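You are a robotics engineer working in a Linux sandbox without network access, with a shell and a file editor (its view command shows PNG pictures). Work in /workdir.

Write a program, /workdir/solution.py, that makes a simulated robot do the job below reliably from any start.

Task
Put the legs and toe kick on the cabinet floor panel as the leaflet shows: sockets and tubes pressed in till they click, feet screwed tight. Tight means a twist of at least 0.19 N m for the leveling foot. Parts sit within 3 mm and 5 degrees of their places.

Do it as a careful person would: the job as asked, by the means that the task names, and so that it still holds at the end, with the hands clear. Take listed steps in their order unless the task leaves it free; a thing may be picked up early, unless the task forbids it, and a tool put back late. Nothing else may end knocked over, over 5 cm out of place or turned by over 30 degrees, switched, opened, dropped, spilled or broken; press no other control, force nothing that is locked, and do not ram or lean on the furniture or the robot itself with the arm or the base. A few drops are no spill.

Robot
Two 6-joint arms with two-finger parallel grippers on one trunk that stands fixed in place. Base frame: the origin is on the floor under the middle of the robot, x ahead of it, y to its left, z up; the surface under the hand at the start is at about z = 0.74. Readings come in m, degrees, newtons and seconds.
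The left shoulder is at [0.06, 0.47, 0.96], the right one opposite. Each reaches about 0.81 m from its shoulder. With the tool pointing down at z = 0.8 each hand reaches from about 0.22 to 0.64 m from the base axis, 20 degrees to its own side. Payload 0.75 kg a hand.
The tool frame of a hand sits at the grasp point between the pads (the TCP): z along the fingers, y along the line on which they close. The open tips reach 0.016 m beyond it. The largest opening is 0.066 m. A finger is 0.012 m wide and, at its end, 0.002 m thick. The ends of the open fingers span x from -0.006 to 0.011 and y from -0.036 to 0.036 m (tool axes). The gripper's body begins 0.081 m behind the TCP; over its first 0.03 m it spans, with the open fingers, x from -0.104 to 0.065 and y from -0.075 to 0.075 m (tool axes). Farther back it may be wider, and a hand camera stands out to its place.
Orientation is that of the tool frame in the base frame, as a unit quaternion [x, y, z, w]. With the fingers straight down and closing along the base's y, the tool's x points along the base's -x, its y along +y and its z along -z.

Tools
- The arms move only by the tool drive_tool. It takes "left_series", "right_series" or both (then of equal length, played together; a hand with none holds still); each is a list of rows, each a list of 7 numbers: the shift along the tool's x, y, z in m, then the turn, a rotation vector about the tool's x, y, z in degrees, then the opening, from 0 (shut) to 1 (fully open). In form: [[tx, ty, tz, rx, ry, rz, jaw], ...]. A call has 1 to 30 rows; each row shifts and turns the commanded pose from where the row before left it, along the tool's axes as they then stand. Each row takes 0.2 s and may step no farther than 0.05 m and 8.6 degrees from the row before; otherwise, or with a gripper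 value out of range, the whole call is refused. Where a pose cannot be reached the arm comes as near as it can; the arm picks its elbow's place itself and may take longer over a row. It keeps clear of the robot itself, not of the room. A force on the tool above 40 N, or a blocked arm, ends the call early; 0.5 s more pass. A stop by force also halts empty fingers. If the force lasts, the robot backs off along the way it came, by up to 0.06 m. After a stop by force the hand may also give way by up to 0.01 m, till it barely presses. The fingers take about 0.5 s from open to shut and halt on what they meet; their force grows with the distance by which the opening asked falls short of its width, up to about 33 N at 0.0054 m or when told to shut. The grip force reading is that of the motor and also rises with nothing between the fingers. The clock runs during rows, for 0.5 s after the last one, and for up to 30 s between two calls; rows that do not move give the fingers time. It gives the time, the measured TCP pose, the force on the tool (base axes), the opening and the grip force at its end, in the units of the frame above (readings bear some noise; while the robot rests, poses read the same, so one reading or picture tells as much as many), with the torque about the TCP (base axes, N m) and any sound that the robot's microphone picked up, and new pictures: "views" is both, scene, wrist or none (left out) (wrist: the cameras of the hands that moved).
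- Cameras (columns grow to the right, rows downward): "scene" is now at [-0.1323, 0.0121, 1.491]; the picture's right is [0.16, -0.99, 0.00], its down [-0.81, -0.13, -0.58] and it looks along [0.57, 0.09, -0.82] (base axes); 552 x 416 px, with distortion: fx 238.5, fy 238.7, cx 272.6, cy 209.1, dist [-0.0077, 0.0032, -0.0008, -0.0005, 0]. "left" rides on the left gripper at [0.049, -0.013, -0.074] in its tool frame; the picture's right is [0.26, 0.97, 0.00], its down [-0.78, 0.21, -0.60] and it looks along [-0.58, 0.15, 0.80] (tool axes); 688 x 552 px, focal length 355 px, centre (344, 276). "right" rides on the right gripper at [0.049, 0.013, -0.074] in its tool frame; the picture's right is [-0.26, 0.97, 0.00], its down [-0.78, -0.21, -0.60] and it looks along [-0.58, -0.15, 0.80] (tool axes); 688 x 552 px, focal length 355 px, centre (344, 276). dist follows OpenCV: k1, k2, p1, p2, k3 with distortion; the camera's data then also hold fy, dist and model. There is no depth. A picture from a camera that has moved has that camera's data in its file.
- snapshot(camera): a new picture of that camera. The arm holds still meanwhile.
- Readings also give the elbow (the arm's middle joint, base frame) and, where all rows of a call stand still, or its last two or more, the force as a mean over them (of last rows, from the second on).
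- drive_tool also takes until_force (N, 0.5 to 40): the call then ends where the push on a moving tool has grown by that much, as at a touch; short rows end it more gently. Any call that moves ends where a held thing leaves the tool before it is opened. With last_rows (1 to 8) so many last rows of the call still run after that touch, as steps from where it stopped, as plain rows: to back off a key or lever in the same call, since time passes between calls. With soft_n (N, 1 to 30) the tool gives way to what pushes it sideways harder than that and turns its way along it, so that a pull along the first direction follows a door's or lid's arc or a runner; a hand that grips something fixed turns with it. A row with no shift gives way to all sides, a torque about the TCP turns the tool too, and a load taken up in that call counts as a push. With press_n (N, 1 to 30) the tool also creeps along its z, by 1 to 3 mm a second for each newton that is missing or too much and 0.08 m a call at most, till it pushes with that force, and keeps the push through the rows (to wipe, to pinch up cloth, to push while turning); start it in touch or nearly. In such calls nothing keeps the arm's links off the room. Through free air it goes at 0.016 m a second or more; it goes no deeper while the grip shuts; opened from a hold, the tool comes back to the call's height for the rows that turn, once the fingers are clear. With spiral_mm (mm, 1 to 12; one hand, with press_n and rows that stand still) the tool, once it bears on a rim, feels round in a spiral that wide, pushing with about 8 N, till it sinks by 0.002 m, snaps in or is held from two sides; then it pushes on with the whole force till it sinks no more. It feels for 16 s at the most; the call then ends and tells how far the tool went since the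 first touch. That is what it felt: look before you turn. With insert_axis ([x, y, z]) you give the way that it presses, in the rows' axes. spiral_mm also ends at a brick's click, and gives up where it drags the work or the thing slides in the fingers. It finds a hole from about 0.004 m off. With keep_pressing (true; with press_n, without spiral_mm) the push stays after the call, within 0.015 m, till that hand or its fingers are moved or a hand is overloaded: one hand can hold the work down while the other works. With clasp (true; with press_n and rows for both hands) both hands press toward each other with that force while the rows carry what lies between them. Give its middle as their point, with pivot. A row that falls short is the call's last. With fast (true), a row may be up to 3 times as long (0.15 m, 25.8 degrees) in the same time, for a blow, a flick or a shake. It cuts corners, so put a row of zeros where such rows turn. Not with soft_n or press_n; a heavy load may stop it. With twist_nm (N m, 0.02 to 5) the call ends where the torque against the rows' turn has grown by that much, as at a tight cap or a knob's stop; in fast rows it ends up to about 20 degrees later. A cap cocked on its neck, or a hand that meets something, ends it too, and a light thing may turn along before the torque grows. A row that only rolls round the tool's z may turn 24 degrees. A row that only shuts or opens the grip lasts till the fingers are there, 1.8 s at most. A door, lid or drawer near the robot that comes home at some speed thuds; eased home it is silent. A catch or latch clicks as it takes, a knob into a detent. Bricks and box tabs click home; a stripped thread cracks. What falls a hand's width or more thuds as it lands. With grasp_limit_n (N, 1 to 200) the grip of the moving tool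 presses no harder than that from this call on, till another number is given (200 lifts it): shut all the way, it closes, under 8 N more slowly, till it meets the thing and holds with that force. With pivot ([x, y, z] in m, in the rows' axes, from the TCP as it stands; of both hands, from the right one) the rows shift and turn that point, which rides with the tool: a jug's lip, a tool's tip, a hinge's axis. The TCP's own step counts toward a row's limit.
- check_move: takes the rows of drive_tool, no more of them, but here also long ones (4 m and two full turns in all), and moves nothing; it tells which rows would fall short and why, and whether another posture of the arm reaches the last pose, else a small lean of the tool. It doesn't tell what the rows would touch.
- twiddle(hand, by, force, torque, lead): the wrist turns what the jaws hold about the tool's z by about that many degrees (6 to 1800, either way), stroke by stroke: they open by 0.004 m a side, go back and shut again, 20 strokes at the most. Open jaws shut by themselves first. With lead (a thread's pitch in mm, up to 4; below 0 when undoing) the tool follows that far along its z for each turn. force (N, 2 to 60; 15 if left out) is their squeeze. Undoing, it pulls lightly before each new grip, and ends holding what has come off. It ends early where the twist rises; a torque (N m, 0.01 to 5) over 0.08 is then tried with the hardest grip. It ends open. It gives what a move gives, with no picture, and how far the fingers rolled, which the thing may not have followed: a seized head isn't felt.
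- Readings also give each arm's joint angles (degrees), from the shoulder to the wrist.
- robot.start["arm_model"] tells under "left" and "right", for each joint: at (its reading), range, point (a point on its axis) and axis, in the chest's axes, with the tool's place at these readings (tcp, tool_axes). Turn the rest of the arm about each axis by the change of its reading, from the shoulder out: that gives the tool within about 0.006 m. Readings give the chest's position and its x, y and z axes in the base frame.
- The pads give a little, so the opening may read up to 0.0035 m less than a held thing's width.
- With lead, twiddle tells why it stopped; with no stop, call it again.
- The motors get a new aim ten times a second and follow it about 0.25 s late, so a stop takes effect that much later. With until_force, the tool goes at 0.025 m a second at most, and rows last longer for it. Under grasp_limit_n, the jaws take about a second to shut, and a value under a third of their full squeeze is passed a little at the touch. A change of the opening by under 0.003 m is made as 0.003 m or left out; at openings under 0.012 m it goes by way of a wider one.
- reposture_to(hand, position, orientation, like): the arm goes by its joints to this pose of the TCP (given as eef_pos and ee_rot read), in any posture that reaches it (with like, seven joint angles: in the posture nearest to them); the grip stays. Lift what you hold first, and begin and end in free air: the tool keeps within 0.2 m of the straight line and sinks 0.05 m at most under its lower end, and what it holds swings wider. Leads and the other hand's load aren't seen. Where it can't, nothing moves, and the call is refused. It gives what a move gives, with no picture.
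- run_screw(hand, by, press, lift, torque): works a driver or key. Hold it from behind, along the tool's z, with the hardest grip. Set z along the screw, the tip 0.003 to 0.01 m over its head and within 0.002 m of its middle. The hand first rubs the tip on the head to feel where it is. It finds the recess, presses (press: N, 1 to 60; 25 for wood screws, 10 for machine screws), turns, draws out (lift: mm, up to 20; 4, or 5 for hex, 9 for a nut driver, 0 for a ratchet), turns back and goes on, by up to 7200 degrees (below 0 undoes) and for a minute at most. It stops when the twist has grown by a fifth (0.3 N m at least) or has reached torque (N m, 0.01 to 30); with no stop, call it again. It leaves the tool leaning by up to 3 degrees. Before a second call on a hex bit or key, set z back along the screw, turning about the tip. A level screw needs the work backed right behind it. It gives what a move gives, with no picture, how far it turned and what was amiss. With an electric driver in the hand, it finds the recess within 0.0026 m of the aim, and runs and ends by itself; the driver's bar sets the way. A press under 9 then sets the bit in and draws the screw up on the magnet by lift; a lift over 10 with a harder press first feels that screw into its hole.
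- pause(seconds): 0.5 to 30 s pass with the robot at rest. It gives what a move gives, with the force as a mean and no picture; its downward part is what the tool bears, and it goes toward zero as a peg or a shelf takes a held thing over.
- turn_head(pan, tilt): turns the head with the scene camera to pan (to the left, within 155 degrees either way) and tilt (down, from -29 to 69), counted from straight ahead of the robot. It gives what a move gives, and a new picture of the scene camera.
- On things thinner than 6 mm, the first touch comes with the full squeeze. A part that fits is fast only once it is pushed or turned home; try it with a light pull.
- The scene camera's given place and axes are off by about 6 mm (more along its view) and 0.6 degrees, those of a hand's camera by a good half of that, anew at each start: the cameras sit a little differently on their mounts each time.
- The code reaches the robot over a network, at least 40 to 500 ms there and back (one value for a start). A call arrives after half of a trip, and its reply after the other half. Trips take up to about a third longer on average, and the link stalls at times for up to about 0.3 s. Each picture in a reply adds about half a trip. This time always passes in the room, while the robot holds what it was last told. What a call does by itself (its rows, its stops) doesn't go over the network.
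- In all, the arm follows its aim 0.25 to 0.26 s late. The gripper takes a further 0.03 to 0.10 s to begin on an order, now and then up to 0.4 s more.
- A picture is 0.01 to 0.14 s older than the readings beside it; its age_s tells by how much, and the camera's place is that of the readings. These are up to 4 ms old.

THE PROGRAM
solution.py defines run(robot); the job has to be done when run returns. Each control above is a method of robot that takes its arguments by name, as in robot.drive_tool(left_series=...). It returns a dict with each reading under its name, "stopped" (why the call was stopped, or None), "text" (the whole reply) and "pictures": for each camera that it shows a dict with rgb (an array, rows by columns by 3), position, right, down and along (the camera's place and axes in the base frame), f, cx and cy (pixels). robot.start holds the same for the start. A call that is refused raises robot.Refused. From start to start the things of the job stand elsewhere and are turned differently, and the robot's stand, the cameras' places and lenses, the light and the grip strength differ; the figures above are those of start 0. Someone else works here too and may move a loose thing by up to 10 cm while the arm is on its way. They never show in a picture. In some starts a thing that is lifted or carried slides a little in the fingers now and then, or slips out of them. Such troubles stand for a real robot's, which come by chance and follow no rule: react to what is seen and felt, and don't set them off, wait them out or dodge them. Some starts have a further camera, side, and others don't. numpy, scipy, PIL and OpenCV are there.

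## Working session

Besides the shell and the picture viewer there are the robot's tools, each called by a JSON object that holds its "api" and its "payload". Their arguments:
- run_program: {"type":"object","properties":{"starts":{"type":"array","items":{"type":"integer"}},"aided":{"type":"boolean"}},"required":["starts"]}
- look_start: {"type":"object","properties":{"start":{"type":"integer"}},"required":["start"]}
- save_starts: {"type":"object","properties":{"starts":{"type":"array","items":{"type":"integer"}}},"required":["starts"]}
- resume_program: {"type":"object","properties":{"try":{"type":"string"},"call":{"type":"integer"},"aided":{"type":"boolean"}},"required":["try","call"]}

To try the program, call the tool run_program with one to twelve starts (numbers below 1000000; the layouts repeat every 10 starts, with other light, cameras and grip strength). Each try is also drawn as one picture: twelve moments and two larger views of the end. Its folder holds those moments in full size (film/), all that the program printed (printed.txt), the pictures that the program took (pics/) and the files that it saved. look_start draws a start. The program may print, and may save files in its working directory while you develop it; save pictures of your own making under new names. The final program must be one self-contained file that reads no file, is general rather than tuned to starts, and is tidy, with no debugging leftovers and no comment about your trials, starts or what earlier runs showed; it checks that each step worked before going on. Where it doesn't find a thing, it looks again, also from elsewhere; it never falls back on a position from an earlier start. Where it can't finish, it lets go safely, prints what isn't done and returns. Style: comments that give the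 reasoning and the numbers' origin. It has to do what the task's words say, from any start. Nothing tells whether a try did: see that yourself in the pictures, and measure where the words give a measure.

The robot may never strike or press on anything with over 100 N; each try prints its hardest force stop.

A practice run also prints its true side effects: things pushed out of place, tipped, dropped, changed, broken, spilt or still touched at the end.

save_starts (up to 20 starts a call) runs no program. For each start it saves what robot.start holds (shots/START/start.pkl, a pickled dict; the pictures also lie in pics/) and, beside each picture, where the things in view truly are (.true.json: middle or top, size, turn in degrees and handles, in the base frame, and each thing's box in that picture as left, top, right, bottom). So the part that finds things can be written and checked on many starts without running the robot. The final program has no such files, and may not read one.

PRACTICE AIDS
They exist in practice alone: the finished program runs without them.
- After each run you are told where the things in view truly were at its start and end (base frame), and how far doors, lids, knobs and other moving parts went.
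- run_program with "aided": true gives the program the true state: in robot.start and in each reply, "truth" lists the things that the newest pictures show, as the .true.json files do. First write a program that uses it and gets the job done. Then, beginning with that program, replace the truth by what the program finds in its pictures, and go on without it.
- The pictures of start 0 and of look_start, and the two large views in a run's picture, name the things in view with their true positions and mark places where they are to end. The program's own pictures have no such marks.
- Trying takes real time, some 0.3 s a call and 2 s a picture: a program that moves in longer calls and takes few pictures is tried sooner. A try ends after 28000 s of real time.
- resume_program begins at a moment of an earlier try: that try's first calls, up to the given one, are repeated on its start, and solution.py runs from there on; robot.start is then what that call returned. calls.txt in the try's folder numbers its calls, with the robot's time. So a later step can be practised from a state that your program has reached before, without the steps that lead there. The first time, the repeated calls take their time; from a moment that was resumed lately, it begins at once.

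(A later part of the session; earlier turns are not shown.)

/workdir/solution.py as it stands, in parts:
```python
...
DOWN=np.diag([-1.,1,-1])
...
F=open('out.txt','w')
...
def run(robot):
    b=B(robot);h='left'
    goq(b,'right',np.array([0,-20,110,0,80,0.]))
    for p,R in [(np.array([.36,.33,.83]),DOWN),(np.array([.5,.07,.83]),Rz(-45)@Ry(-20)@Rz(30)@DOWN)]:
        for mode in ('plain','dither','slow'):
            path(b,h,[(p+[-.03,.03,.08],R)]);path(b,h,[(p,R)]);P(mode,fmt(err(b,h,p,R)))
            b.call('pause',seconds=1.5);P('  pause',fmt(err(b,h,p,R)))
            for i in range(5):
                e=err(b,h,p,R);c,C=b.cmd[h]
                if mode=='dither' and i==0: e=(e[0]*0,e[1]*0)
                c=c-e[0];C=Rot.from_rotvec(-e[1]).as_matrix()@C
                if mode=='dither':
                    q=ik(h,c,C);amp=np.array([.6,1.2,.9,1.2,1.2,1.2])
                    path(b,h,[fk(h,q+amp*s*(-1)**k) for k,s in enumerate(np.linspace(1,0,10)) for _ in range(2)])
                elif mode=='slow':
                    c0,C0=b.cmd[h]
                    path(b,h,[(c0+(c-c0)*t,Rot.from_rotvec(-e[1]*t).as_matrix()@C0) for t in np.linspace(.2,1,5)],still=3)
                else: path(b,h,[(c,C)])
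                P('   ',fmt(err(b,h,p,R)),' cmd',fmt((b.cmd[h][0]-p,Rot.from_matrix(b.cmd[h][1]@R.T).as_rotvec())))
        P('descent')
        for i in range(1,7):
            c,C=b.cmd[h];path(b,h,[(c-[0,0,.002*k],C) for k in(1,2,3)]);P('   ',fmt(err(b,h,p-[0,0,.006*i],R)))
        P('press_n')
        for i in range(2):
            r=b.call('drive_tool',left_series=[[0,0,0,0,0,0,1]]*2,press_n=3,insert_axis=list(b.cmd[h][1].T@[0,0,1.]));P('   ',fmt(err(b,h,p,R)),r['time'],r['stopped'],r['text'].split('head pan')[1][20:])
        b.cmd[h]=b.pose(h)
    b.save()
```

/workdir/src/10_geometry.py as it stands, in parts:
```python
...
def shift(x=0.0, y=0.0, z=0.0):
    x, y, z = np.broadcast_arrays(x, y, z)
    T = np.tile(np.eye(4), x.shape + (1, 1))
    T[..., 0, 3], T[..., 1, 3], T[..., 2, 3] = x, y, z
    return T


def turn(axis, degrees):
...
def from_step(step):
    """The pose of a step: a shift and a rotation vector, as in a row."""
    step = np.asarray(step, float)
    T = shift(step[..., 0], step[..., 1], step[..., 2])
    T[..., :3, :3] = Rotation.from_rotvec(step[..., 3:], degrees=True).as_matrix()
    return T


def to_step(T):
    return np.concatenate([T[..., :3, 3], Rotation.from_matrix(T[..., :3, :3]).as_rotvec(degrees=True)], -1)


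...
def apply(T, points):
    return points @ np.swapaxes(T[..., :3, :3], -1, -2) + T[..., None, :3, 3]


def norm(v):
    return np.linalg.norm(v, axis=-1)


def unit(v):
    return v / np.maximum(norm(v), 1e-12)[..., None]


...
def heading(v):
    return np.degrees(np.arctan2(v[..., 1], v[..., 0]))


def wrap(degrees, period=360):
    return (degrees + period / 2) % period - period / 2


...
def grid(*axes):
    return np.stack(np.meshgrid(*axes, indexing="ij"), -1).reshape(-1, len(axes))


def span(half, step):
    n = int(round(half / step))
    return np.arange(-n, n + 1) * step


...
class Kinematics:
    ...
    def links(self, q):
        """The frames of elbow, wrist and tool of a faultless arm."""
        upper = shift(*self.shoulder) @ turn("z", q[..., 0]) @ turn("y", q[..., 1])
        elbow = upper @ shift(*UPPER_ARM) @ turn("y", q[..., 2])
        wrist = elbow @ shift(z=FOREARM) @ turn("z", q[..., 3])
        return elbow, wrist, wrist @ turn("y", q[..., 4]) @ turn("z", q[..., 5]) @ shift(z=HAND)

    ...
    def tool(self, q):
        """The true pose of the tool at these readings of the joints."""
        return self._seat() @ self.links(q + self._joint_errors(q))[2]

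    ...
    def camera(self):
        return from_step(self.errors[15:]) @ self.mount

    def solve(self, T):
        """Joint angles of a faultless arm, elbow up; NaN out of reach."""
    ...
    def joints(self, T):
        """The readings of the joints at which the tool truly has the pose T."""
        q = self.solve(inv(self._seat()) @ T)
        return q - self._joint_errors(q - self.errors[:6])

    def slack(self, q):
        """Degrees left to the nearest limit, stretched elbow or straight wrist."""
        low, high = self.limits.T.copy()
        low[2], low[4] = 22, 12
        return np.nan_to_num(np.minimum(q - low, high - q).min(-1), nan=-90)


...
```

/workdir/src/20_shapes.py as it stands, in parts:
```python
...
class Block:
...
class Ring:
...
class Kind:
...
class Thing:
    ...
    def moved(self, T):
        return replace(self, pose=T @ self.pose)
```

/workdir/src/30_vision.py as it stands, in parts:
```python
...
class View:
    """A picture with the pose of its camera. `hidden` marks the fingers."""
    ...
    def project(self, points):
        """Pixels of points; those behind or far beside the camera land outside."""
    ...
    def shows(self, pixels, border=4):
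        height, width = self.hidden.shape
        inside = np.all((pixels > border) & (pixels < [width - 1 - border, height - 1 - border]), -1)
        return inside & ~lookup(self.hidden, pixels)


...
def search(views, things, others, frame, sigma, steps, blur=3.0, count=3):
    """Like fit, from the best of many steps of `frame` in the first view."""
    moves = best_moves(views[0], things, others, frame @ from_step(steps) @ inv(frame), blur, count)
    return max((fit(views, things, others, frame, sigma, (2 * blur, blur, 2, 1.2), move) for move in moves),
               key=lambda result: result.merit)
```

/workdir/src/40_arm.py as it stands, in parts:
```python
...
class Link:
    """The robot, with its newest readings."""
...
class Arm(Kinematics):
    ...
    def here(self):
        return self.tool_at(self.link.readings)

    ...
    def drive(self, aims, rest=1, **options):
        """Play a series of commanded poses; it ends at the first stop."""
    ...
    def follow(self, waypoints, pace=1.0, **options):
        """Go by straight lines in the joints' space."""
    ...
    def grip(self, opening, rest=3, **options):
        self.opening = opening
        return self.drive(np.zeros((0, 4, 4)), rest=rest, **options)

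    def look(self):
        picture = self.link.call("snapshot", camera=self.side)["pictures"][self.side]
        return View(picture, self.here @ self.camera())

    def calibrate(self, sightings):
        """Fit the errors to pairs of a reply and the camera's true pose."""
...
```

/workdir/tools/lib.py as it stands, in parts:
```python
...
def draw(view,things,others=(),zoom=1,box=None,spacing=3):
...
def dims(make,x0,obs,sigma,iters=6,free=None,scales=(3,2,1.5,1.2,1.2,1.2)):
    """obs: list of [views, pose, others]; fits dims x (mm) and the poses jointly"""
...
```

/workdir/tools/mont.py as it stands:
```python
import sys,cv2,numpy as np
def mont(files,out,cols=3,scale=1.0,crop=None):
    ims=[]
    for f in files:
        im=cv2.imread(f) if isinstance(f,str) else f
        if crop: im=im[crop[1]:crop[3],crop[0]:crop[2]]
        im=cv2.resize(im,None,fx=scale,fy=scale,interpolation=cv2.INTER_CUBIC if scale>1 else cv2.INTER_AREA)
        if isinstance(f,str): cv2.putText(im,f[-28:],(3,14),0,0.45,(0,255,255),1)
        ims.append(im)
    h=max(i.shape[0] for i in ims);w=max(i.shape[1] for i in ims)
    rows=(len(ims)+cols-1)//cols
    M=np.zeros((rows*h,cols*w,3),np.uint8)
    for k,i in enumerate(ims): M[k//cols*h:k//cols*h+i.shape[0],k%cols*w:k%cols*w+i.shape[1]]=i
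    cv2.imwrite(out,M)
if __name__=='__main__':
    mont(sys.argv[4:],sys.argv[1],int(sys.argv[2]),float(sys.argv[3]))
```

```bash
cd /workdir; cat > dev/wrap.py <<'E'


# ---- dev wrapper: logs every call ----
import pickle as _pk, traceback as _tb, time as _time
np.set_printoptions(precision=4,suppress=True,linewidth=200)
_OUT=open('out.txt','w')
def P(*a): print(f'[{_N[0]}]',*a,file=_OUT,flush=True)
_N=[0]
class _Logged:
    def __init__(s,robot):
        s._r=robot;s.start=robot.start;s.Refused=robot.Refused;s._f=open('log.pk','wb');s._put('start',{},robot.start)
    def _put(s,name,k,r):
        r=dict(r);r['pictures']={c:dict(p,rgb=cv2.imencode('.png',p['rgb'],[cv2.IMWRITE_PNG_COMPRESSION,1])[1]) for c,p in r.get('pictures',{}).items()}
        _pk.dump((name,k,r),s._f);s._f.flush()
    def __getattr__(s,name):
        def f(**k):
            _N[0]+=1
            try: r=getattr(s._r,name)(**k)
            except s.Refused as e:
                _N[0]-=1;P('REFUSED',name,e);raise
            s._put(name,k,r);return r
        return f
_run=run
def run(robot):
    try: _run(_Logged(robot))
    except Exception: P(_tb.format_exc());print('CRASH',_tb.format_exc()[-600:])
E
cat >> tools/lib.py <<'E'
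def load(run):
    run=run if '/' in str(run) else sorted(glob.glob(f'/workdir/runs/{run}*'))[0]
    f=open(run+'/log.pk','rb');L=[]
    while True:
        try: L.append(pickle.load(f))
        except EOFError: return L
def pic(r,c): return dict(r['pictures'][c],rgb=cv2.imdecode(r['pictures'][c]['rgb'],1))
E
cat > dev/ex_common.py <<'E'

PARK=np.array([0,-20,110,0,80,0.])
def lowest(A,q):
    T=A.tool(q);pts=np.array([[0,.036,.016],[0,-.036,.016],*[[x,y,-.081] for x in(-.104,.065) for y in(-.075,.075)],[0,0,-.2]])
    return apply(T,pts)[...,2].min(-1)
def goto(A,q,safe=.87,**k):
    q0=A.solve(A.aim)
    for lift in(0,.03,.06,.1,.15,.2):
        def up(q):
            for pull in (0,.02,.05,.1):
                T=A.links(q)[2];d=unit((T[:3,3]-A.shoulder)*[1,1,0])*pull;r=A.solve(shift(-d[0],-d[1],lift)@T)
                if A.slack(r)>0: return r
            return q
        a,b=up(q0),up(q)
        if lowest(A,np.linspace(a,b,20)).min()>safe: break
    return A.follow([a,b,q] if lift else [q],rest=2,**k)
rng=np.random.default_rng(0)
def aim_at(A,target,dist,elev,az,floor=.80,spread=12,up=None):
    n=4000;el=elev+rng.normal(0,spread/2,n);a=az+rng.normal(0,spread,n);roll=rng.uniform(-180,180,n)
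    ray=unit(np.array([0,0,.03])-A.camera()[:3,3]+[0.012,0,0]);F=np.eye(4);F[:3,:3]=Rotation.align_vectors([ray],[UP])[0].as_matrix();F[:3,3]=A.camera()[:3,3]
    T=shift(*target)@turn('z',a)@turn('y',90+el)@shift(z=-dist)@turn('z',roll)@inv(F)
    q=A.joints(T);cost=((el-elev)*2)**2+(a-az)**2*np.cos(np.radians(elev))**2+.01*np.abs(q[:,5])**2+.02*q[:,3]**2
    cost[(A.slack(q)<5)|~(lowest(A,q)>floor)]=np.inf
    return q[np.argmin(cost)] if np.isfinite(cost).any() else None
def calib(A,panel,n=7):
    S=[];base=heading(panel.middle-A.shoulder)
    for k,(el,az,d) in enumerate([(75,0,.3),(50,0,.33),(55,45,.33),(85,90,.3),(55,-45,.33),(65,-80,.3),(40,10,.36),(60,80,.3),(45,-30,.4),(45,30,.4)]):
        q=aim_at(A,panel.middle,d,el,base+az,.88,20)
        if q is None: continue
        goto(A,q);v=A.look();a=span(8,1);steps=np.c_[np.zeros((len(a)**2*7,3)),grid(a,a,span(7.5,2.5))]
        f=search([v],[panel],[],v.pose,[.015]*3+[5]*3,steps,4,4)
        if f.share>.55: S.append((dict(A.link.readings),inv(f.move)@v.pose));res=A.calibrate(S)
        if len(S)>=n: break
    P(A.side,'calib',len(S),res.round(1),A.errors[:6].round(1),A.errors[15:18]*1000)
def settle(A,T,tol=.0007,n=5):
    for i in range(n):
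        e=T@inv(A.here);d=to_step(inv(A.here)@T)
        if norm(d[:3])<tol and norm(d[3:])<.5: break
        A.drive(np.array([A.aim@from_step(d*.9)]),rest=2)
    return to_step(inv(at(T))@A.here@inv(T)@at(T))*[1000,1000,1000,1,1,1]
def line(A,T,step=.02,**k):
    H=A.here;d=to_step(inv(H)@T);n=int(max(norm(d[:3])/step,norm(d[3:])/7))+1
    return A.drive(A.aim@from_step(np.linspace(0,1,n+1)[1:,None]*d),**k)
def extra(r):
    return (r['stopped'],r['text'].split('head pan')[1].split(']',1)[1].strip(),{k:v for k,v in r.items() if not any(w in k for w in('left','right','chest','head','text','truth','pictures','stopped','time'))})
def truth(link,name,near):
    T=[t for t in link.readings['truth'] if name in t['name']]
    return min(T,key=lambda t:norm(np.array(t['centre'][:2])-near[:2]))
E
cat > tools/ex.sh <<'E'
#!/bin/bash
cd /workdir; cat src/[0-8]*.py dev/ex_common.py "$1" dev/wrap.py > solution.py; python3 -m py_compile solution.py
E
chmod +x tools/ex.sh
cat > dev/ex1.py <<'E'
def run(robot):
    link=Link(robot);L,R=Arm('left',link),Arm('right',link);shots=[]
    panel=Thing(PANEL,shift(.419,.224,.758)@turn('z',-1))
    goto(R,PARK);calib(L,panel)
    v=L.look();f=fit([v],[panel],[],panel.pose,[.003,.003,.001,.1,.1,2]);panel=panel.moved(f.move)
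    def shot(A,tag):
        v=A.look();shots.append((tag,A.side,_N[0],v.pose,L.here,R.here,L.gap,R.gap));_pk.dump((shots,L.errors,R.errors),open('shots.pk','wb'))
    def tour(A,tag,target,views,floor=.79):
        for d,el,az in views:
            q=aim_at(A,np.array(target),d,el,az,floor)
            if q is None: P('no view',tag,el,az);continue
            goto(A,q);shot(A,tag)
    goto(L,L.joints(shift(.38,.22,.80)@turn('y',25)@DOWN))
    for o in(.066,.05,.035,.02,0): L.grip(o);shot(L,'fingers')
    L.grip(.066)
    tour(L,'socket',(.367,.686,.76),[(.13,80,35),(.13,45,35),(.14,28,10),(.14,40,-20),(.15,25,60)])
    tour(L,'clip',(.476,.654,.755),[(.13,80,35),(.13,45,35),(.16,32,10),(.13,45,-30),(.13,45,90)],.80)
    tour(L,'board',(.65,.31,.795),[(.14,25,0),(.15,50,-10),(.16,40,-50),(.2,65,-20),(.3,35,-20),(.14,12,0)],.785)
    tour(L,'leaflet',(.76,.5,.93),[(.2,20,0)],.85);tour(L,'leaflet',(.75,.45,.82),[(.2,20,0)],.82);tour(L,'leaflet',(.76,.6,.93),[(.2,20,0)],.85)
    goto(L,PARK);calib(R,panel)
    tour(R,'tube',(.391,-.293,.755),[(.14,80,30),(.14,35,5),(.14,50,90),(.14,50,-60)])
    tour(R,'tube2',(.317,-.077,.755),[(.14,80,30),(.14,35,90),(.14,50,0)])
    tour(R,'foot',(.574,-.244,.76),[(.13,80,25),(.14,45,25),(.16,25,0),(.2,18,0)],.785)
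    goto(R,PARK)
    for yaw in(0,-90,90,180-45):
        T=shift(.36,.08,.93)@turn('z',yaw-50)@DOWN;goto(L,L.joints(T))
        tour(R,'hand',T[:3,3]+[0,0,.05],[(.33,5,75)],.82)
        if yaw==0:
            tour(R,'hand',T[:3,3]+[0,0,.1],[(.4,20,60)],.82);L.grip(0);shot(R,'hand');L.grip(.066)
        goto(R,PARK)
    for A,B,tag,T in((L,R,'heldsocket',shift(.294,.499,.780)@turn('z',-7)@DOWN),(R,L,'heldfoot',shift(.438,-.028,.775)@turn('z',45)@DOWN)):
        goto(B,PARK);goto(A,A.joints(shift(z=.05)@T));settle(A,shift(z=.05)@T);line(A,T);P(tag,settle(A,T));shot(A,tag+'0')
        r=A.grip(0);P(A.gap,extra(r));shot(A,tag+'1');line(A,shift(z=.08)@T);P(A.gap)
        s=1 if A is L else -1
        H=shift(.33,.05*s,.93)@turn('z',-50*s)@DOWN;goto(A,A.joints(H));shot(A,tag+'2')
        tour(B,tag,H[:3,3]-[0,0,.015],[(.19,0,75*s),(.2,-15,75*s),(.19,10,50*s)],.80);goto(B,PARK)
        goto(A,A.joints(shift(z=.05)@T));settle(A,shift(z=.05)@T);line(A,T);A.grip(.066);line(A,shift(z=.08)@T)
E
tools/ex.sh dev/ex1.py
```

```text
(no output)
```

{"api": "run_program", "payload": {"starts": [4]}}

```text
start 4: the program ran to its end; ended at 411 s after 183 calls; force stops 0; side effects: none; picture: runs/005_start4/film.png
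truly, at the start (base frame, m): cabinet floor panel middle [0.419, 0.224, 0.749], turned -91.0 degrees; toe kick clip middle [0.584, 0.487, 0.757], turned 70.0 degrees; toe kick clip middle [0.476, 0.654, 0.757], turned -71.0 degrees; toe kick board middle [0.659, 0.174, 0.789], turned 88.0 degrees; leg socket middle [0.294, 0.499, 0.759], turned 173.0 degrees; leg tube middle [0.317, -0.077, 0.755], turned 1.0 degrees; leveling foot middle [0.438, -0.028, 0.757], turned 90.0 degrees; leg socket middle [0.385, 0.468, 0.759], turned 170.0 degrees; leg tube middle [0.567, -0.157, 0.755], turned 52.0 degrees; leveling foot middle [0.375, -0.191, 0.757], turned -173.0 degrees; leg socket middle [0.492, 0.5, 0.759], turned 173.0 degrees; leg tube middle [0.398, -0.106, 0.755], turned 71.0 degrees; leveling foot middle [0.574, -0.244, 0.757], turned -3.0 degrees; leg socket middle [0.367, 0.686, 0.759], turned 164.0 degrees; leg tube middle [0.391, -0.293, 0.755], turned -84.0 degrees; leveling foot middle [0.673, -0.181, 0.757], turned 78.0 degrees
truly, at the end (base frame, m): cabinet floor panel middle [0.419, 0.224, 0.749], turned -91.0 degrees; toe kick clip middle [0.584, 0.487, 0.757], turned 70.0 degrees; toe kick clip middle [0.476, 0.654, 0.757], turned -71.0 degrees; toe kick board middle [0.659, 0.174, 0.789], turned 88.0 degrees; leg socket middle [0.302, 0.499, 0.759], turned 168.0 degrees; leg tube middle [0.317, -0.077, 0.755], turned 1.0 degrees; leveling foot middle [0.441, -0.023, 0.757], turned 90.0 degrees; leg socket middle [0.385, 0.468, 0.759], turned 170.0 degrees; leg tube middle [0.567, -0.157, 0.755], turned 52.0 degrees; leveling foot middle [0.375, -0.191, 0.757], turned -173.0 degrees; leg socket middle [0.492, 0.5, 0.759], turned 173.0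 degrees; leg tube middle [0.398, -0.106, 0.755], turned 71.0 degrees; leveling foot middle [0.513, -0.274, 0.757], turned 4.0 degrees; leg socket middle [0.367, 0.686, 0.759], turned 164.0 degrees; leg tube middle [0.391, -0.293, 0.755], turned -84.0 degrees
```

```bash
cd /workdir; cat $(ls -d runs/* | tail -1)/out.txt
```

```text
[15] left calib 7 [1.3 0.9 0.9 0.8 0.6 0.8 0.7] [ 0.4  0.1  0.  -0.1 -0.1 -0.7] [-1.5953  1.7439 -0.8215]
[38] no view clip 80 35
[38] no view clip 45 35
[40] no view clip 45 -30
[40] no view clip 45 90
[73] right calib 7 [1.1 1.  0.7 2.4 0.7 1.2 0.3] [-0.1  0.2 -0.   1.5  1.5 -0.7] [ 1.8975  5.5839 -5.5222]
[75] no view tube 35 5
[81] no view tube2 35 90
[81] no view tube2 50 0
[124] heldsocket [-0.4967 -0.735  -0.3041 -0.1744  0.0375 -0.1539]
[126] 0.039 (None, '', {})
[128] 0.039
[160] heldfoot [-0.0071  0.8823  0.1574 -0.0487 -0.0022 -0.0384]
[162] 0.0506 (None, '', {})
[164] 0.0506
```

```bash
cd /workdir; cat > tools/t4.py <<'E'
exec(open('tools/lib.py').read())
LOG=load('005');SH,eL,eR=pickle.load(open('runs/005_start4/shots.pk','rb'))
V={}
for tag,side,n,T,HL,HR,gL,gR in SH:
    v=View(pic(LOG[n][2],side),T);v.n=n;v.H={'left':HL,'right':HR};v.gap={'left':gL,'right':gR};v.side=side;V.setdefault(tag,[]).append(v)
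def raw(v,g=.7):
    im=(255*(pic(LOG[v.n][2],v.side)['rgb'][...,::-1]/255.)**g).astype(np.uint8);cv2.putText(im,str(v.n),(5,20),0,.7,(0,255,255),2);return im
E
python3 -c "
exec(open('tools/t4.py').read());print({k:len(v) for k,v in V.items()})
mont([raw(v) for t in ('hand','heldsocket','heldfoot') for v in V[t]],'v/a.png',4,.72)"
```

```text
{'fingers': 5, 'socket': 5, 'clip': 1, 'board': 6, 'leaflet': 3, 'tube': 3, 'tube2': 1, 'foot': 4, 'hand': 6, 'heldsocket0': 1, 'heldsocket1': 1, 'heldsocket2': 1, 'heldsocket': 3, 'heldfoot0': 1, 'heldfoot1': 1, 'heldfoot2': 1, 'heldfoot': 3}
```

View /workdir/v/a.png

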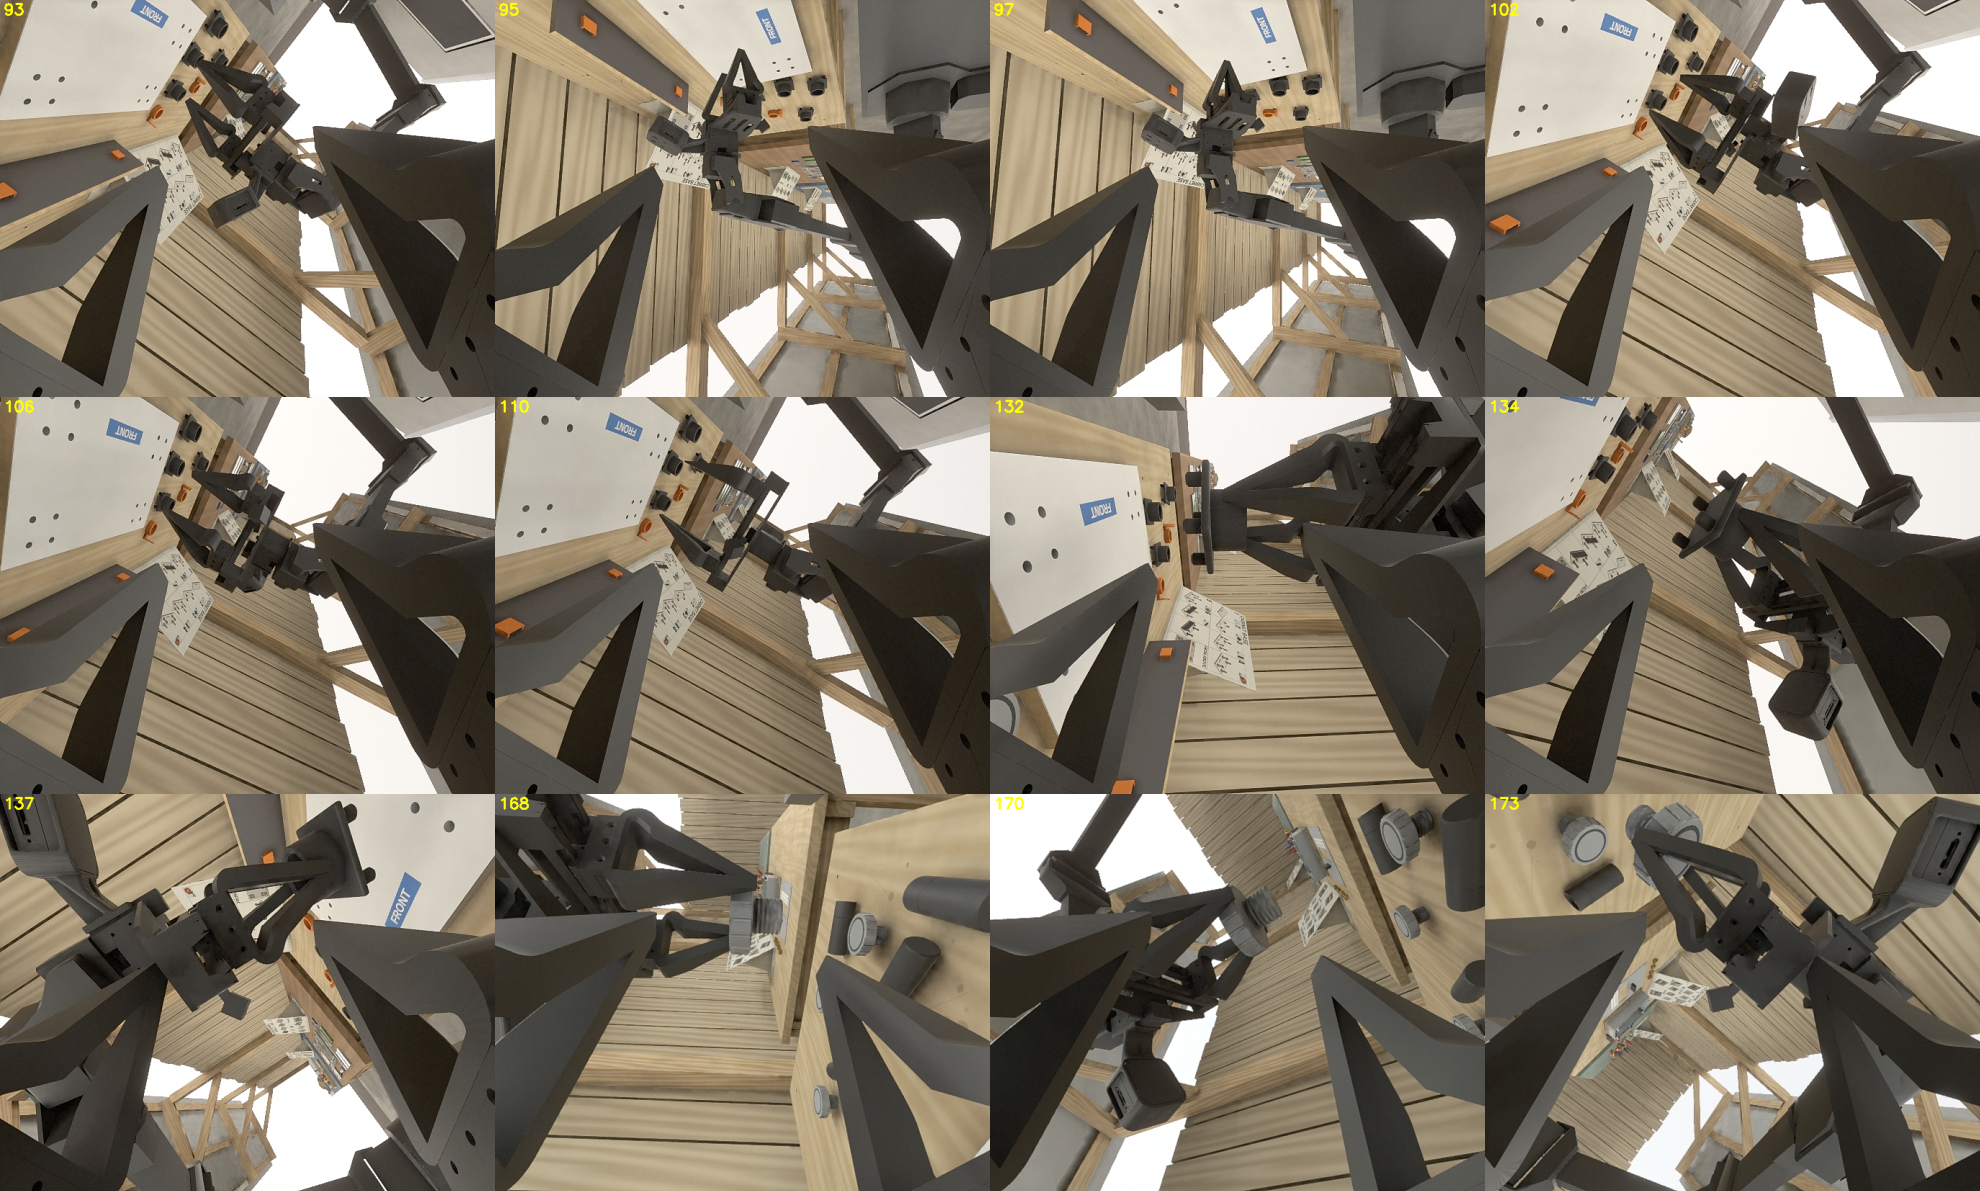

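```bash
cd /workdir; python3 -c "
exec(open('tools/t4.py').read())
mont([raw(v) for v in V['board'][:4]+V['board'][5:]+V['clip']+V['tube'][:3]+V['foot'][::2]+V['heldsocket2']],'v/a.png',4,.72)"
```

```text
(no output)
```

View /workdir/v/a.png

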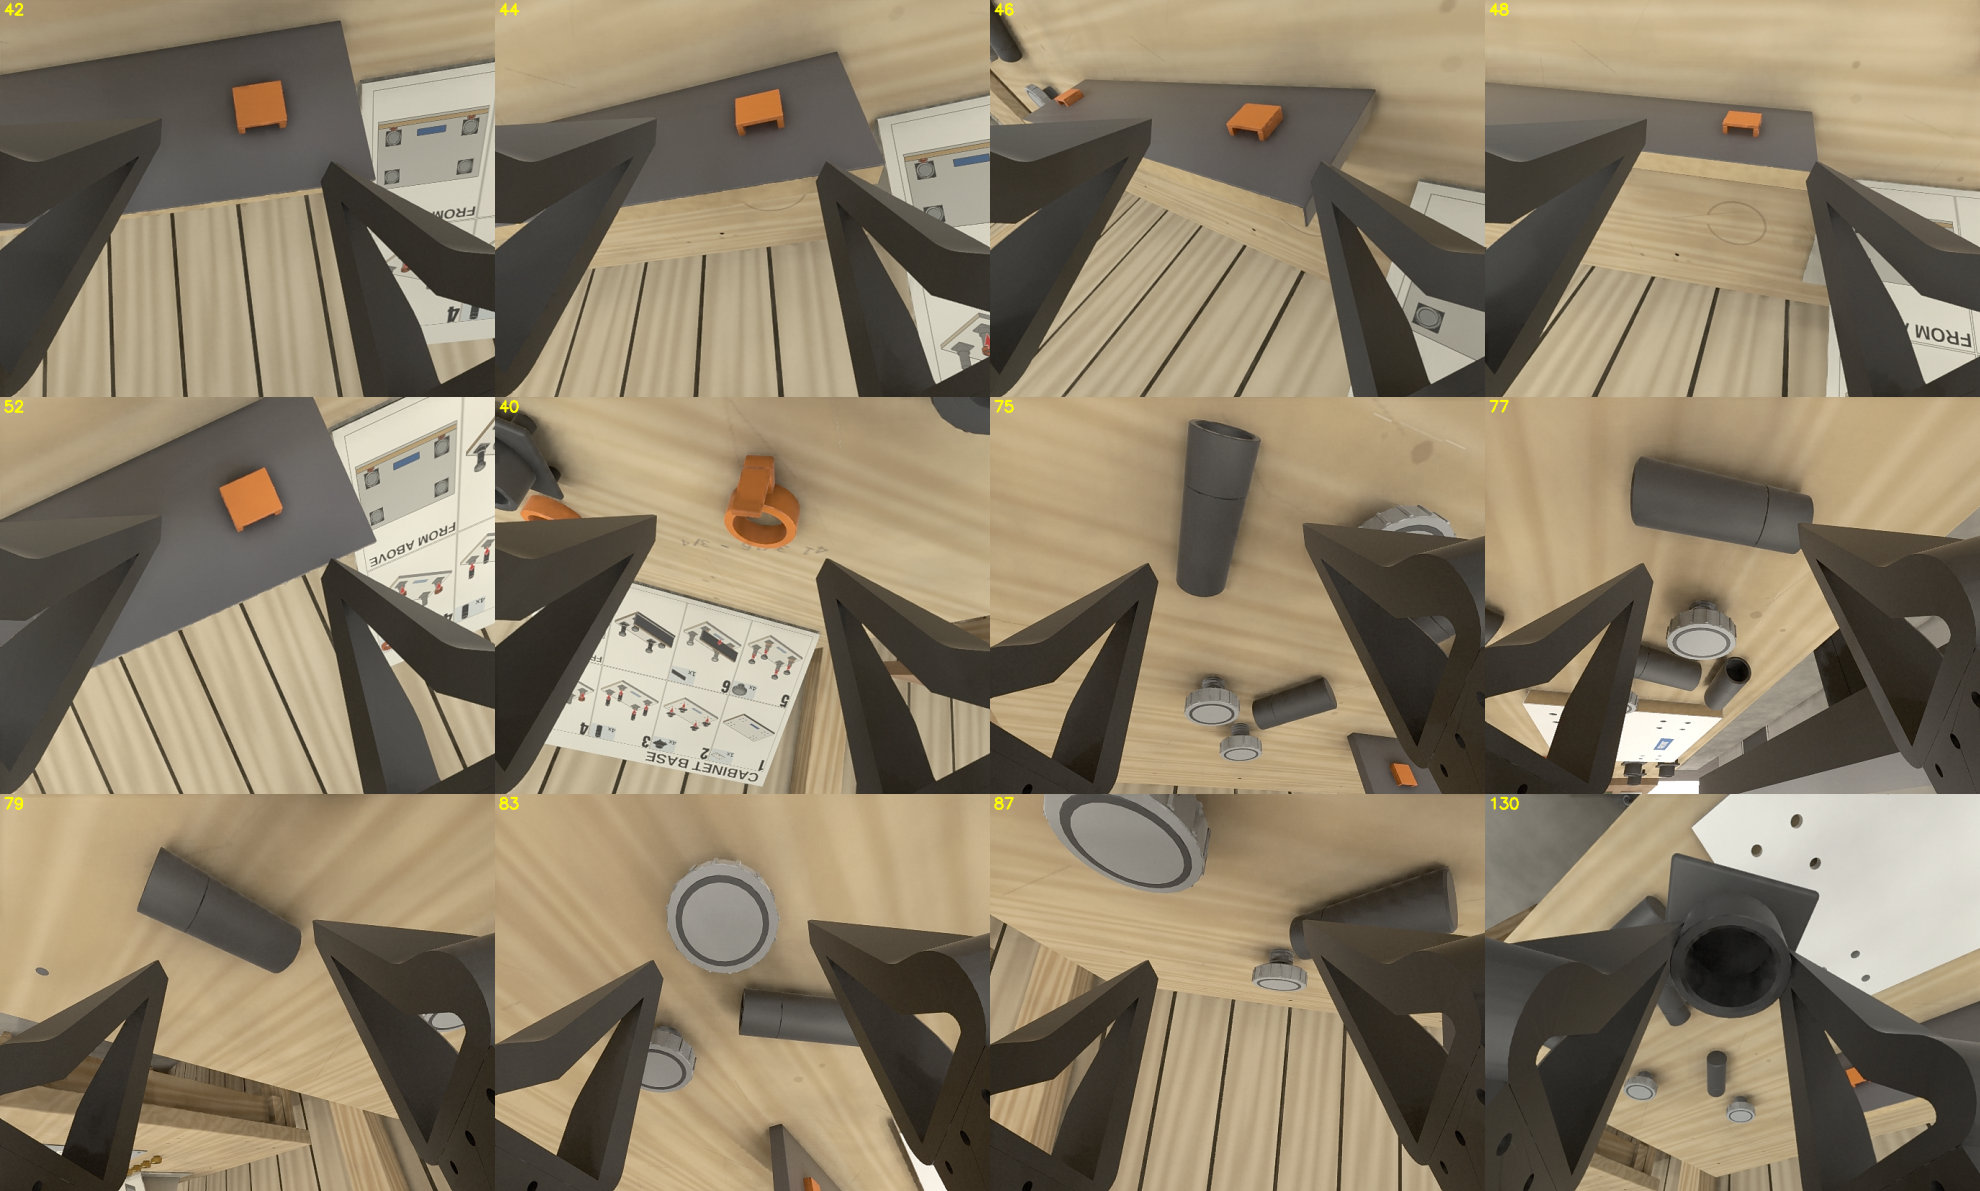

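```bash
cd /workdir; cat > tools/t5.py <<'E'
exec(open('tools/t4.py').read())
ims=[]
def go(name,mk,x0,obs,sigma,show=3,search_steps=None):
    print(name,end=' ')
    for o in obs:
        f=fit(o[0],[Thing(mk(np.array(x0,float)),o[1])],[],at(o[1]),np.array(sigma),(8,5,3));o[1]=f.move@o[1]
    x=dims(mk,x0,obs,np.array(sigma),8,scales=(5,4,3,2,1.5,1.2))
    for o in obs: print('   ',to_step(o[1]))
    k=0
    for o in obs:
        for v in o[0]:
            if k<show: ims.append(draw(v,[Thing(mk(x),o[1])],zoom=380,box='auto'));k+=1
FLAT=[.003,.003,.0005,.1,.1,3]
sock=lambda x:Kind('s',[Block((-x[0]/2,x[0]/2),(-x[0]/2,x[0]/2),(x[1],x[2]),BLACK),Ring(x[3],(x[2],x[4]),BLACK,bore=x[5])]+[Ring(x[6],(0,x[1]),BLACK,centre=p) for p in PEGS])
obs=[[V['socket'],shift(.367,.686,.74)@turn('z',164),[]]]
go('socket',sock,[56,9,14,41,39,33,8.5],obs,FLAT,5)
tube=lambda x:Kind('t',[Ring(x[0],(0,60),BLACK),Ring(x[0],(60,x[1]),BLACK,bore=x[2])])
go('tube',tube,[32,85,27],[[V['tube'],shift(.391,-.293,.756)@turn('z',-84-90)@turn('y',90)@shift(z=-.0425),[]]],[.003,.003,.0005,.3,.3,3],2)
foot=lambda x:Kind('f',[Ring(x[0],(x[1],x[2]),GREY),Ring(x[3],(0,x[1]),(120,120,122)),Ring(x[4],(x[2],x[2]+.02),RUBBER,bore=x[5])])
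go('foot',foot,[50,20,34,26,42,36],[[V['foot'][:2],shift(.574,-.244,.74),[]],[[V['tube'][1],V['tube'][0]],shift(.375,-.191,.74),[]]],FLAT,3)
mont(ims,'v/a.png',5,1)
E
python3 tools/t5.py
```

```text
socket dims [54.76 10.41 14.13 41.16 37.11 31.8   9.01] sd [0.04 0.15 0.13 0.05 0.13 0.06 0.17] share 0.46
    [  0.3644   0.6854   0.7422  -0.8022  -0.7702 164.4326]
tube dims [30.87 83.46 32.07] sd [0.07 4.47 0.31] share 0.52
    [   0.4352   -0.2892    0.7558  122.7087    6.4986 -125.5349]
foot dims [51.5  19.36 32.61 23.64 43.35 37.46] sd [0.06 0.34 0.31 0.61 0.05 0.06] share 0.64
    [ 0.5772 -0.2433  0.7415  0.0559 -0.124  -0.1435]
    [ 0.3778 -0.1934  0.7422 -0.0007 -0.0768 -0.2392]
```

View /workdir/v/a.png

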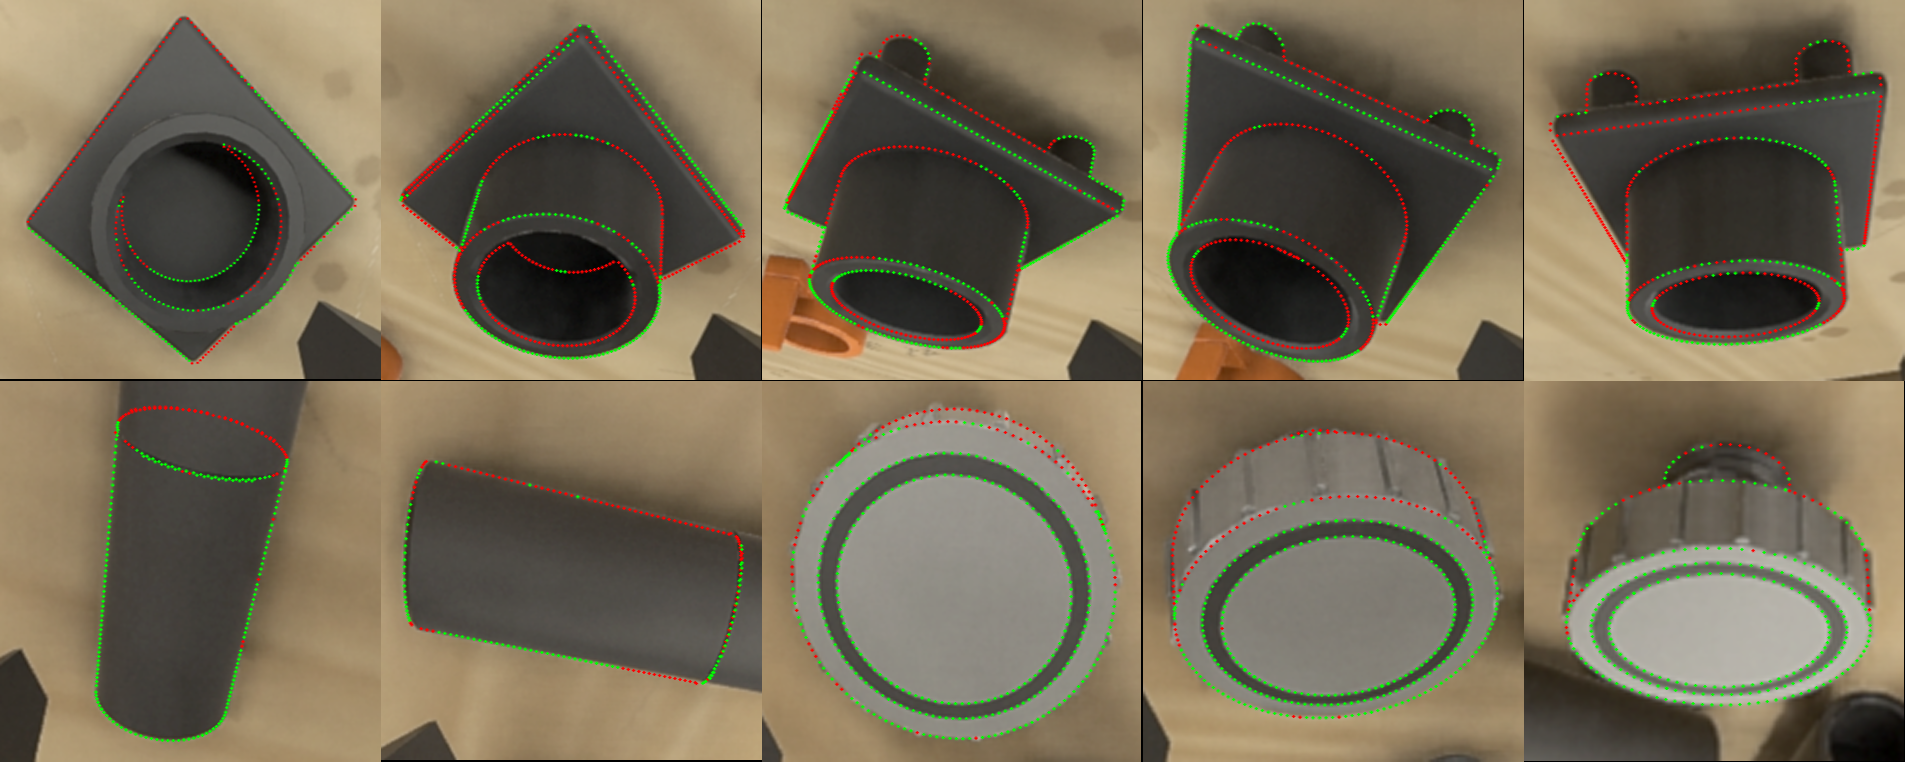

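```bash
cd /workdir; cat > tools/t6.py <<'E'
exec(open('tools/t5.py').read().split('FLAT=')[0].replace("    for o in obs: print('   ',to_step(o[1]))\n","    print('   ',to_step(obs[0][1]))\n"))
S=[.003,.003,.002,.5,.5,3]
sock=lambda x:Kind('s',[Block((-x[0]/2,x[0]/2),(-x[0]/2,x[0]/2),(x[1],x[2]),BLACK),Ring(x[3],(x[2],x[4]),BLACK,bore=x[5])]+[Ring(x[6],(0,x[1]),BLACK,centre=p) for p in PEGS])
obs=[[[v],shift(.3644,.6854,.741)@turn('z',164.4),[]] for v in V['socket']]
obs=[[[v],v.H['left']@inv(shift(.294,.499,.780)@turn('z',-7)@DOWN)@shift(.294,.499,.74)@turn('z',173),[]] for v in V['heldsocket'][:2]]+obs
go('socket',sock,[56,10,15,42,39,33,9],obs,[.003,.003,.003,1,1,3],5)
tube=lambda x:Kind('t',[Ring(x[0],(0,60),BLACK),Ring(x[0],(60,x[1]),BLACK,bore=x[2])])
go('tube',tube,[32,85,27],[[[v],shift(.393,-.293,.756)@turn('z',-84-90)@turn('y',-90)@shift(z=-.0425),[]] for v in V['tube']],[.003,.003,.001,.5,.5,3],1)
foot=lambda x:Kind('f',[Ring(x[0],(x[1],x[2]),GREY),Ring(x[3],(0,x[1]),(120,120,122)),Ring(x[4],(x[2],x[2]+.02),RUBBER,bore=x[5])])
go('foot',foot,[51,20,34,26,43,37],[[[v],v.H['right']@inv(shift(.438,-.028,.775)@turn('z',45)@DOWN)@shift(.438,-.028,.74),[]] for v in V['heldfoot'][:2]]+[[[v],shift(.577,-.243,.74),[]] for v in V['foot'][:2]],[.003,.003,.003,1,1,3],2)
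board=lambda x:Kind('b',[Block((-x[0],0),(-190,190),(0,x[1]),(215,175,120),sides=((120,112,120),)*2)]+[b for y in(-135,135) for b in [Block((x[2],x[3]),(y-x[4],y+x[4]),(x[6],x[7]),ORANGE),Block((0,x[2]),(y-x[4],y-x[5]),(x[6],x[7]),ORANGE),Block((0,x[2]),(y+x[5],y+x[4]),(x[6],x[7]),ORANGE)]])
go('board',board,[16,98,6,9,12,9,40,60],[[[v],shift(.6555,.174,.74)@turn('z',178),[]] for v in V['board']],[.003,.003,.002,.3,.3,1],2)
mont(ims,'v/a.png',5,1)
E
python3 tools/t6.py
```

```text
socket dims [54.94 10.27 14.67 41.3  37.56 31.91  8.99] sd [0.13 0.1  0.09 0.11 0.12 0.1  0.11] share 0.59
    [  0.3293   0.0477   0.8969  -0.2818   0.0684 130.6095]
tube dims [31.62 84.68 27.  ] sd [0.15 0.38 4.47] share 0.75
    [   0.3527   -0.2981    0.7523 -122.8386   -6.7206 -125.2048]
foot dims [53.34 20.29 32.89 22.97 44.91 38.83] sd [0.47 0.21 0.32 0.26 0.4  0.35] share 0.69
    [ 0.3324 -0.0465  0.8933 -1.8765 -0.5202  4.7707]
board dims [15.56 98.45  6.99  9.18 12.93  9.63 39.13 61.76] sd [0.55 0.17 0.14 0.13 0.04 0.09 0.16 0.16] share 0.72
    [  0.6574   0.1762   0.7394  -0.035   -0.2376 179.023 ]
```

View /workdir/v/a.png

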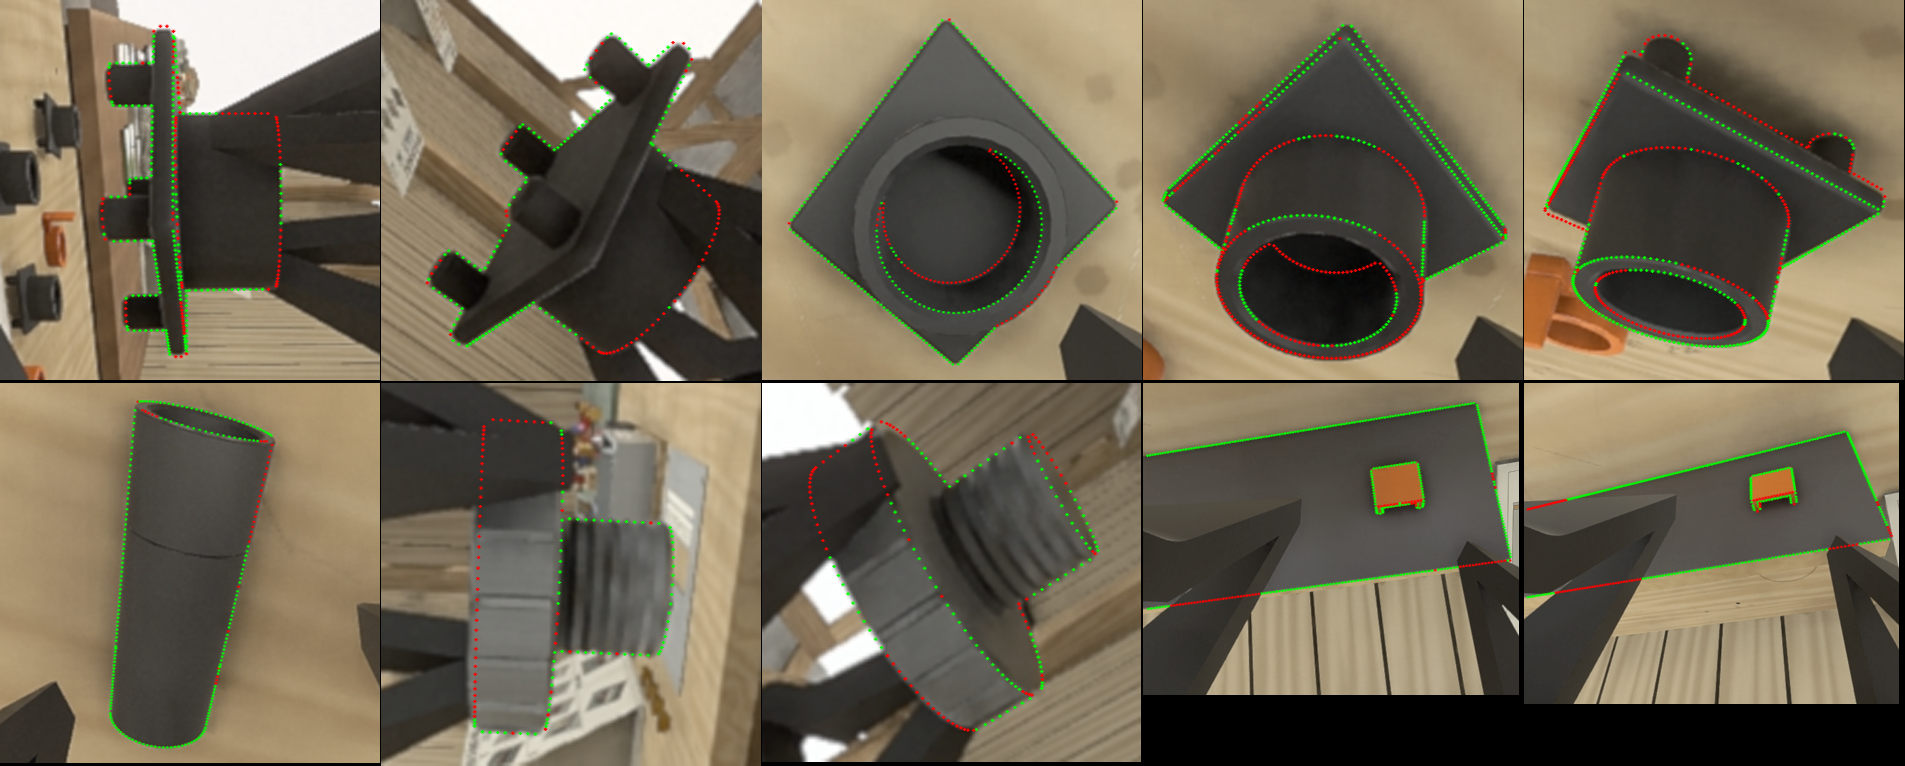

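```bash
cd /workdir; cat > tools/t7.py <<'E'
exec(open('tools/t5.py').read().split('FLAT=')[0].replace("    for o in obs: print('   ',to_step(o[1]))\n","    print('   ',to_step(obs[0][1]))\n"))
clip=lambda x:Kind('c',[Ring(x[0],(0,x[2]),ORANGE,bore=x[1]),Block((20,x[3]),(-x[5],x[5]),(0,x[6]),ORANGE),Block((x[3],x[4]),(-x[7],x[7]),(0,x[8]),ORANGE)])
K=clip([44,33,12,33,37,8,8,8,34]);obs=[]
for v in V['clip']+V['socket']+V['leaflet']+V['fingers'][:1]+V['heldsocket0']:
  for c,yaw in(((.476,.654),-71),((.584,.487),70)):
    P=shift(*c,.74)@turn('z',yaw+90)@shift(x=-.0075);th=Thing(K,P)
    u=v.project(th.middle)
    if not v.shows(u,40) or norm(th.middle-v.eye)>.3: continue
    f=search([v],[th],[],P,[.003,.003,.002,.5,.5,3],np.c_[grid(span(.008,.001),span(.008,.001)),np.zeros((289,4))],2,3)
    print(v.n,c,round(f.share,2))
    if f.share>.3: obs.append([[v],f.move@P,[]])
go('clip',clip,[44,33,12,33,37,8,8,8,34],obs,[.003,.003,.002,.5,.5,3],5)
mont(ims,'v/a.png',5,1)
mont([raw(v) for v in V['fingers'][::2]],'v/b.png',3,1)
E
python3 tools/t7.py
```

```text
40 (0.476, 0.654) 0.07
40 (0.584, 0.487) 0.16
30 (0.476, 0.654) 0.17
32 (0.476, 0.654) 0.09
34 (0.476, 0.654) 0.24
36 (0.476, 0.654) 0.14
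38 (0.476, 0.654) 0.08
125 (0.476, 0.654) 0.03
clip Traceback (most recent call last):
  File "/workdir/tools/t7.py", line 12, in <module>
    go('clip',clip,[44,33,12,33,37,8,8,8,34],obs,[.003,.003,.002,.5,.5,3],5)
    ~~^^^^^^^^^^^^^^^^^^^^^^^^^^^^^^^^^^^^^^^^^^^^^^^^^^^^^^^^^^^^^^^^^^^^^^
  File "<string>", line 7, in go
  File "<string>", line 44, in dims
ZeroDivisionError: division by zero
```

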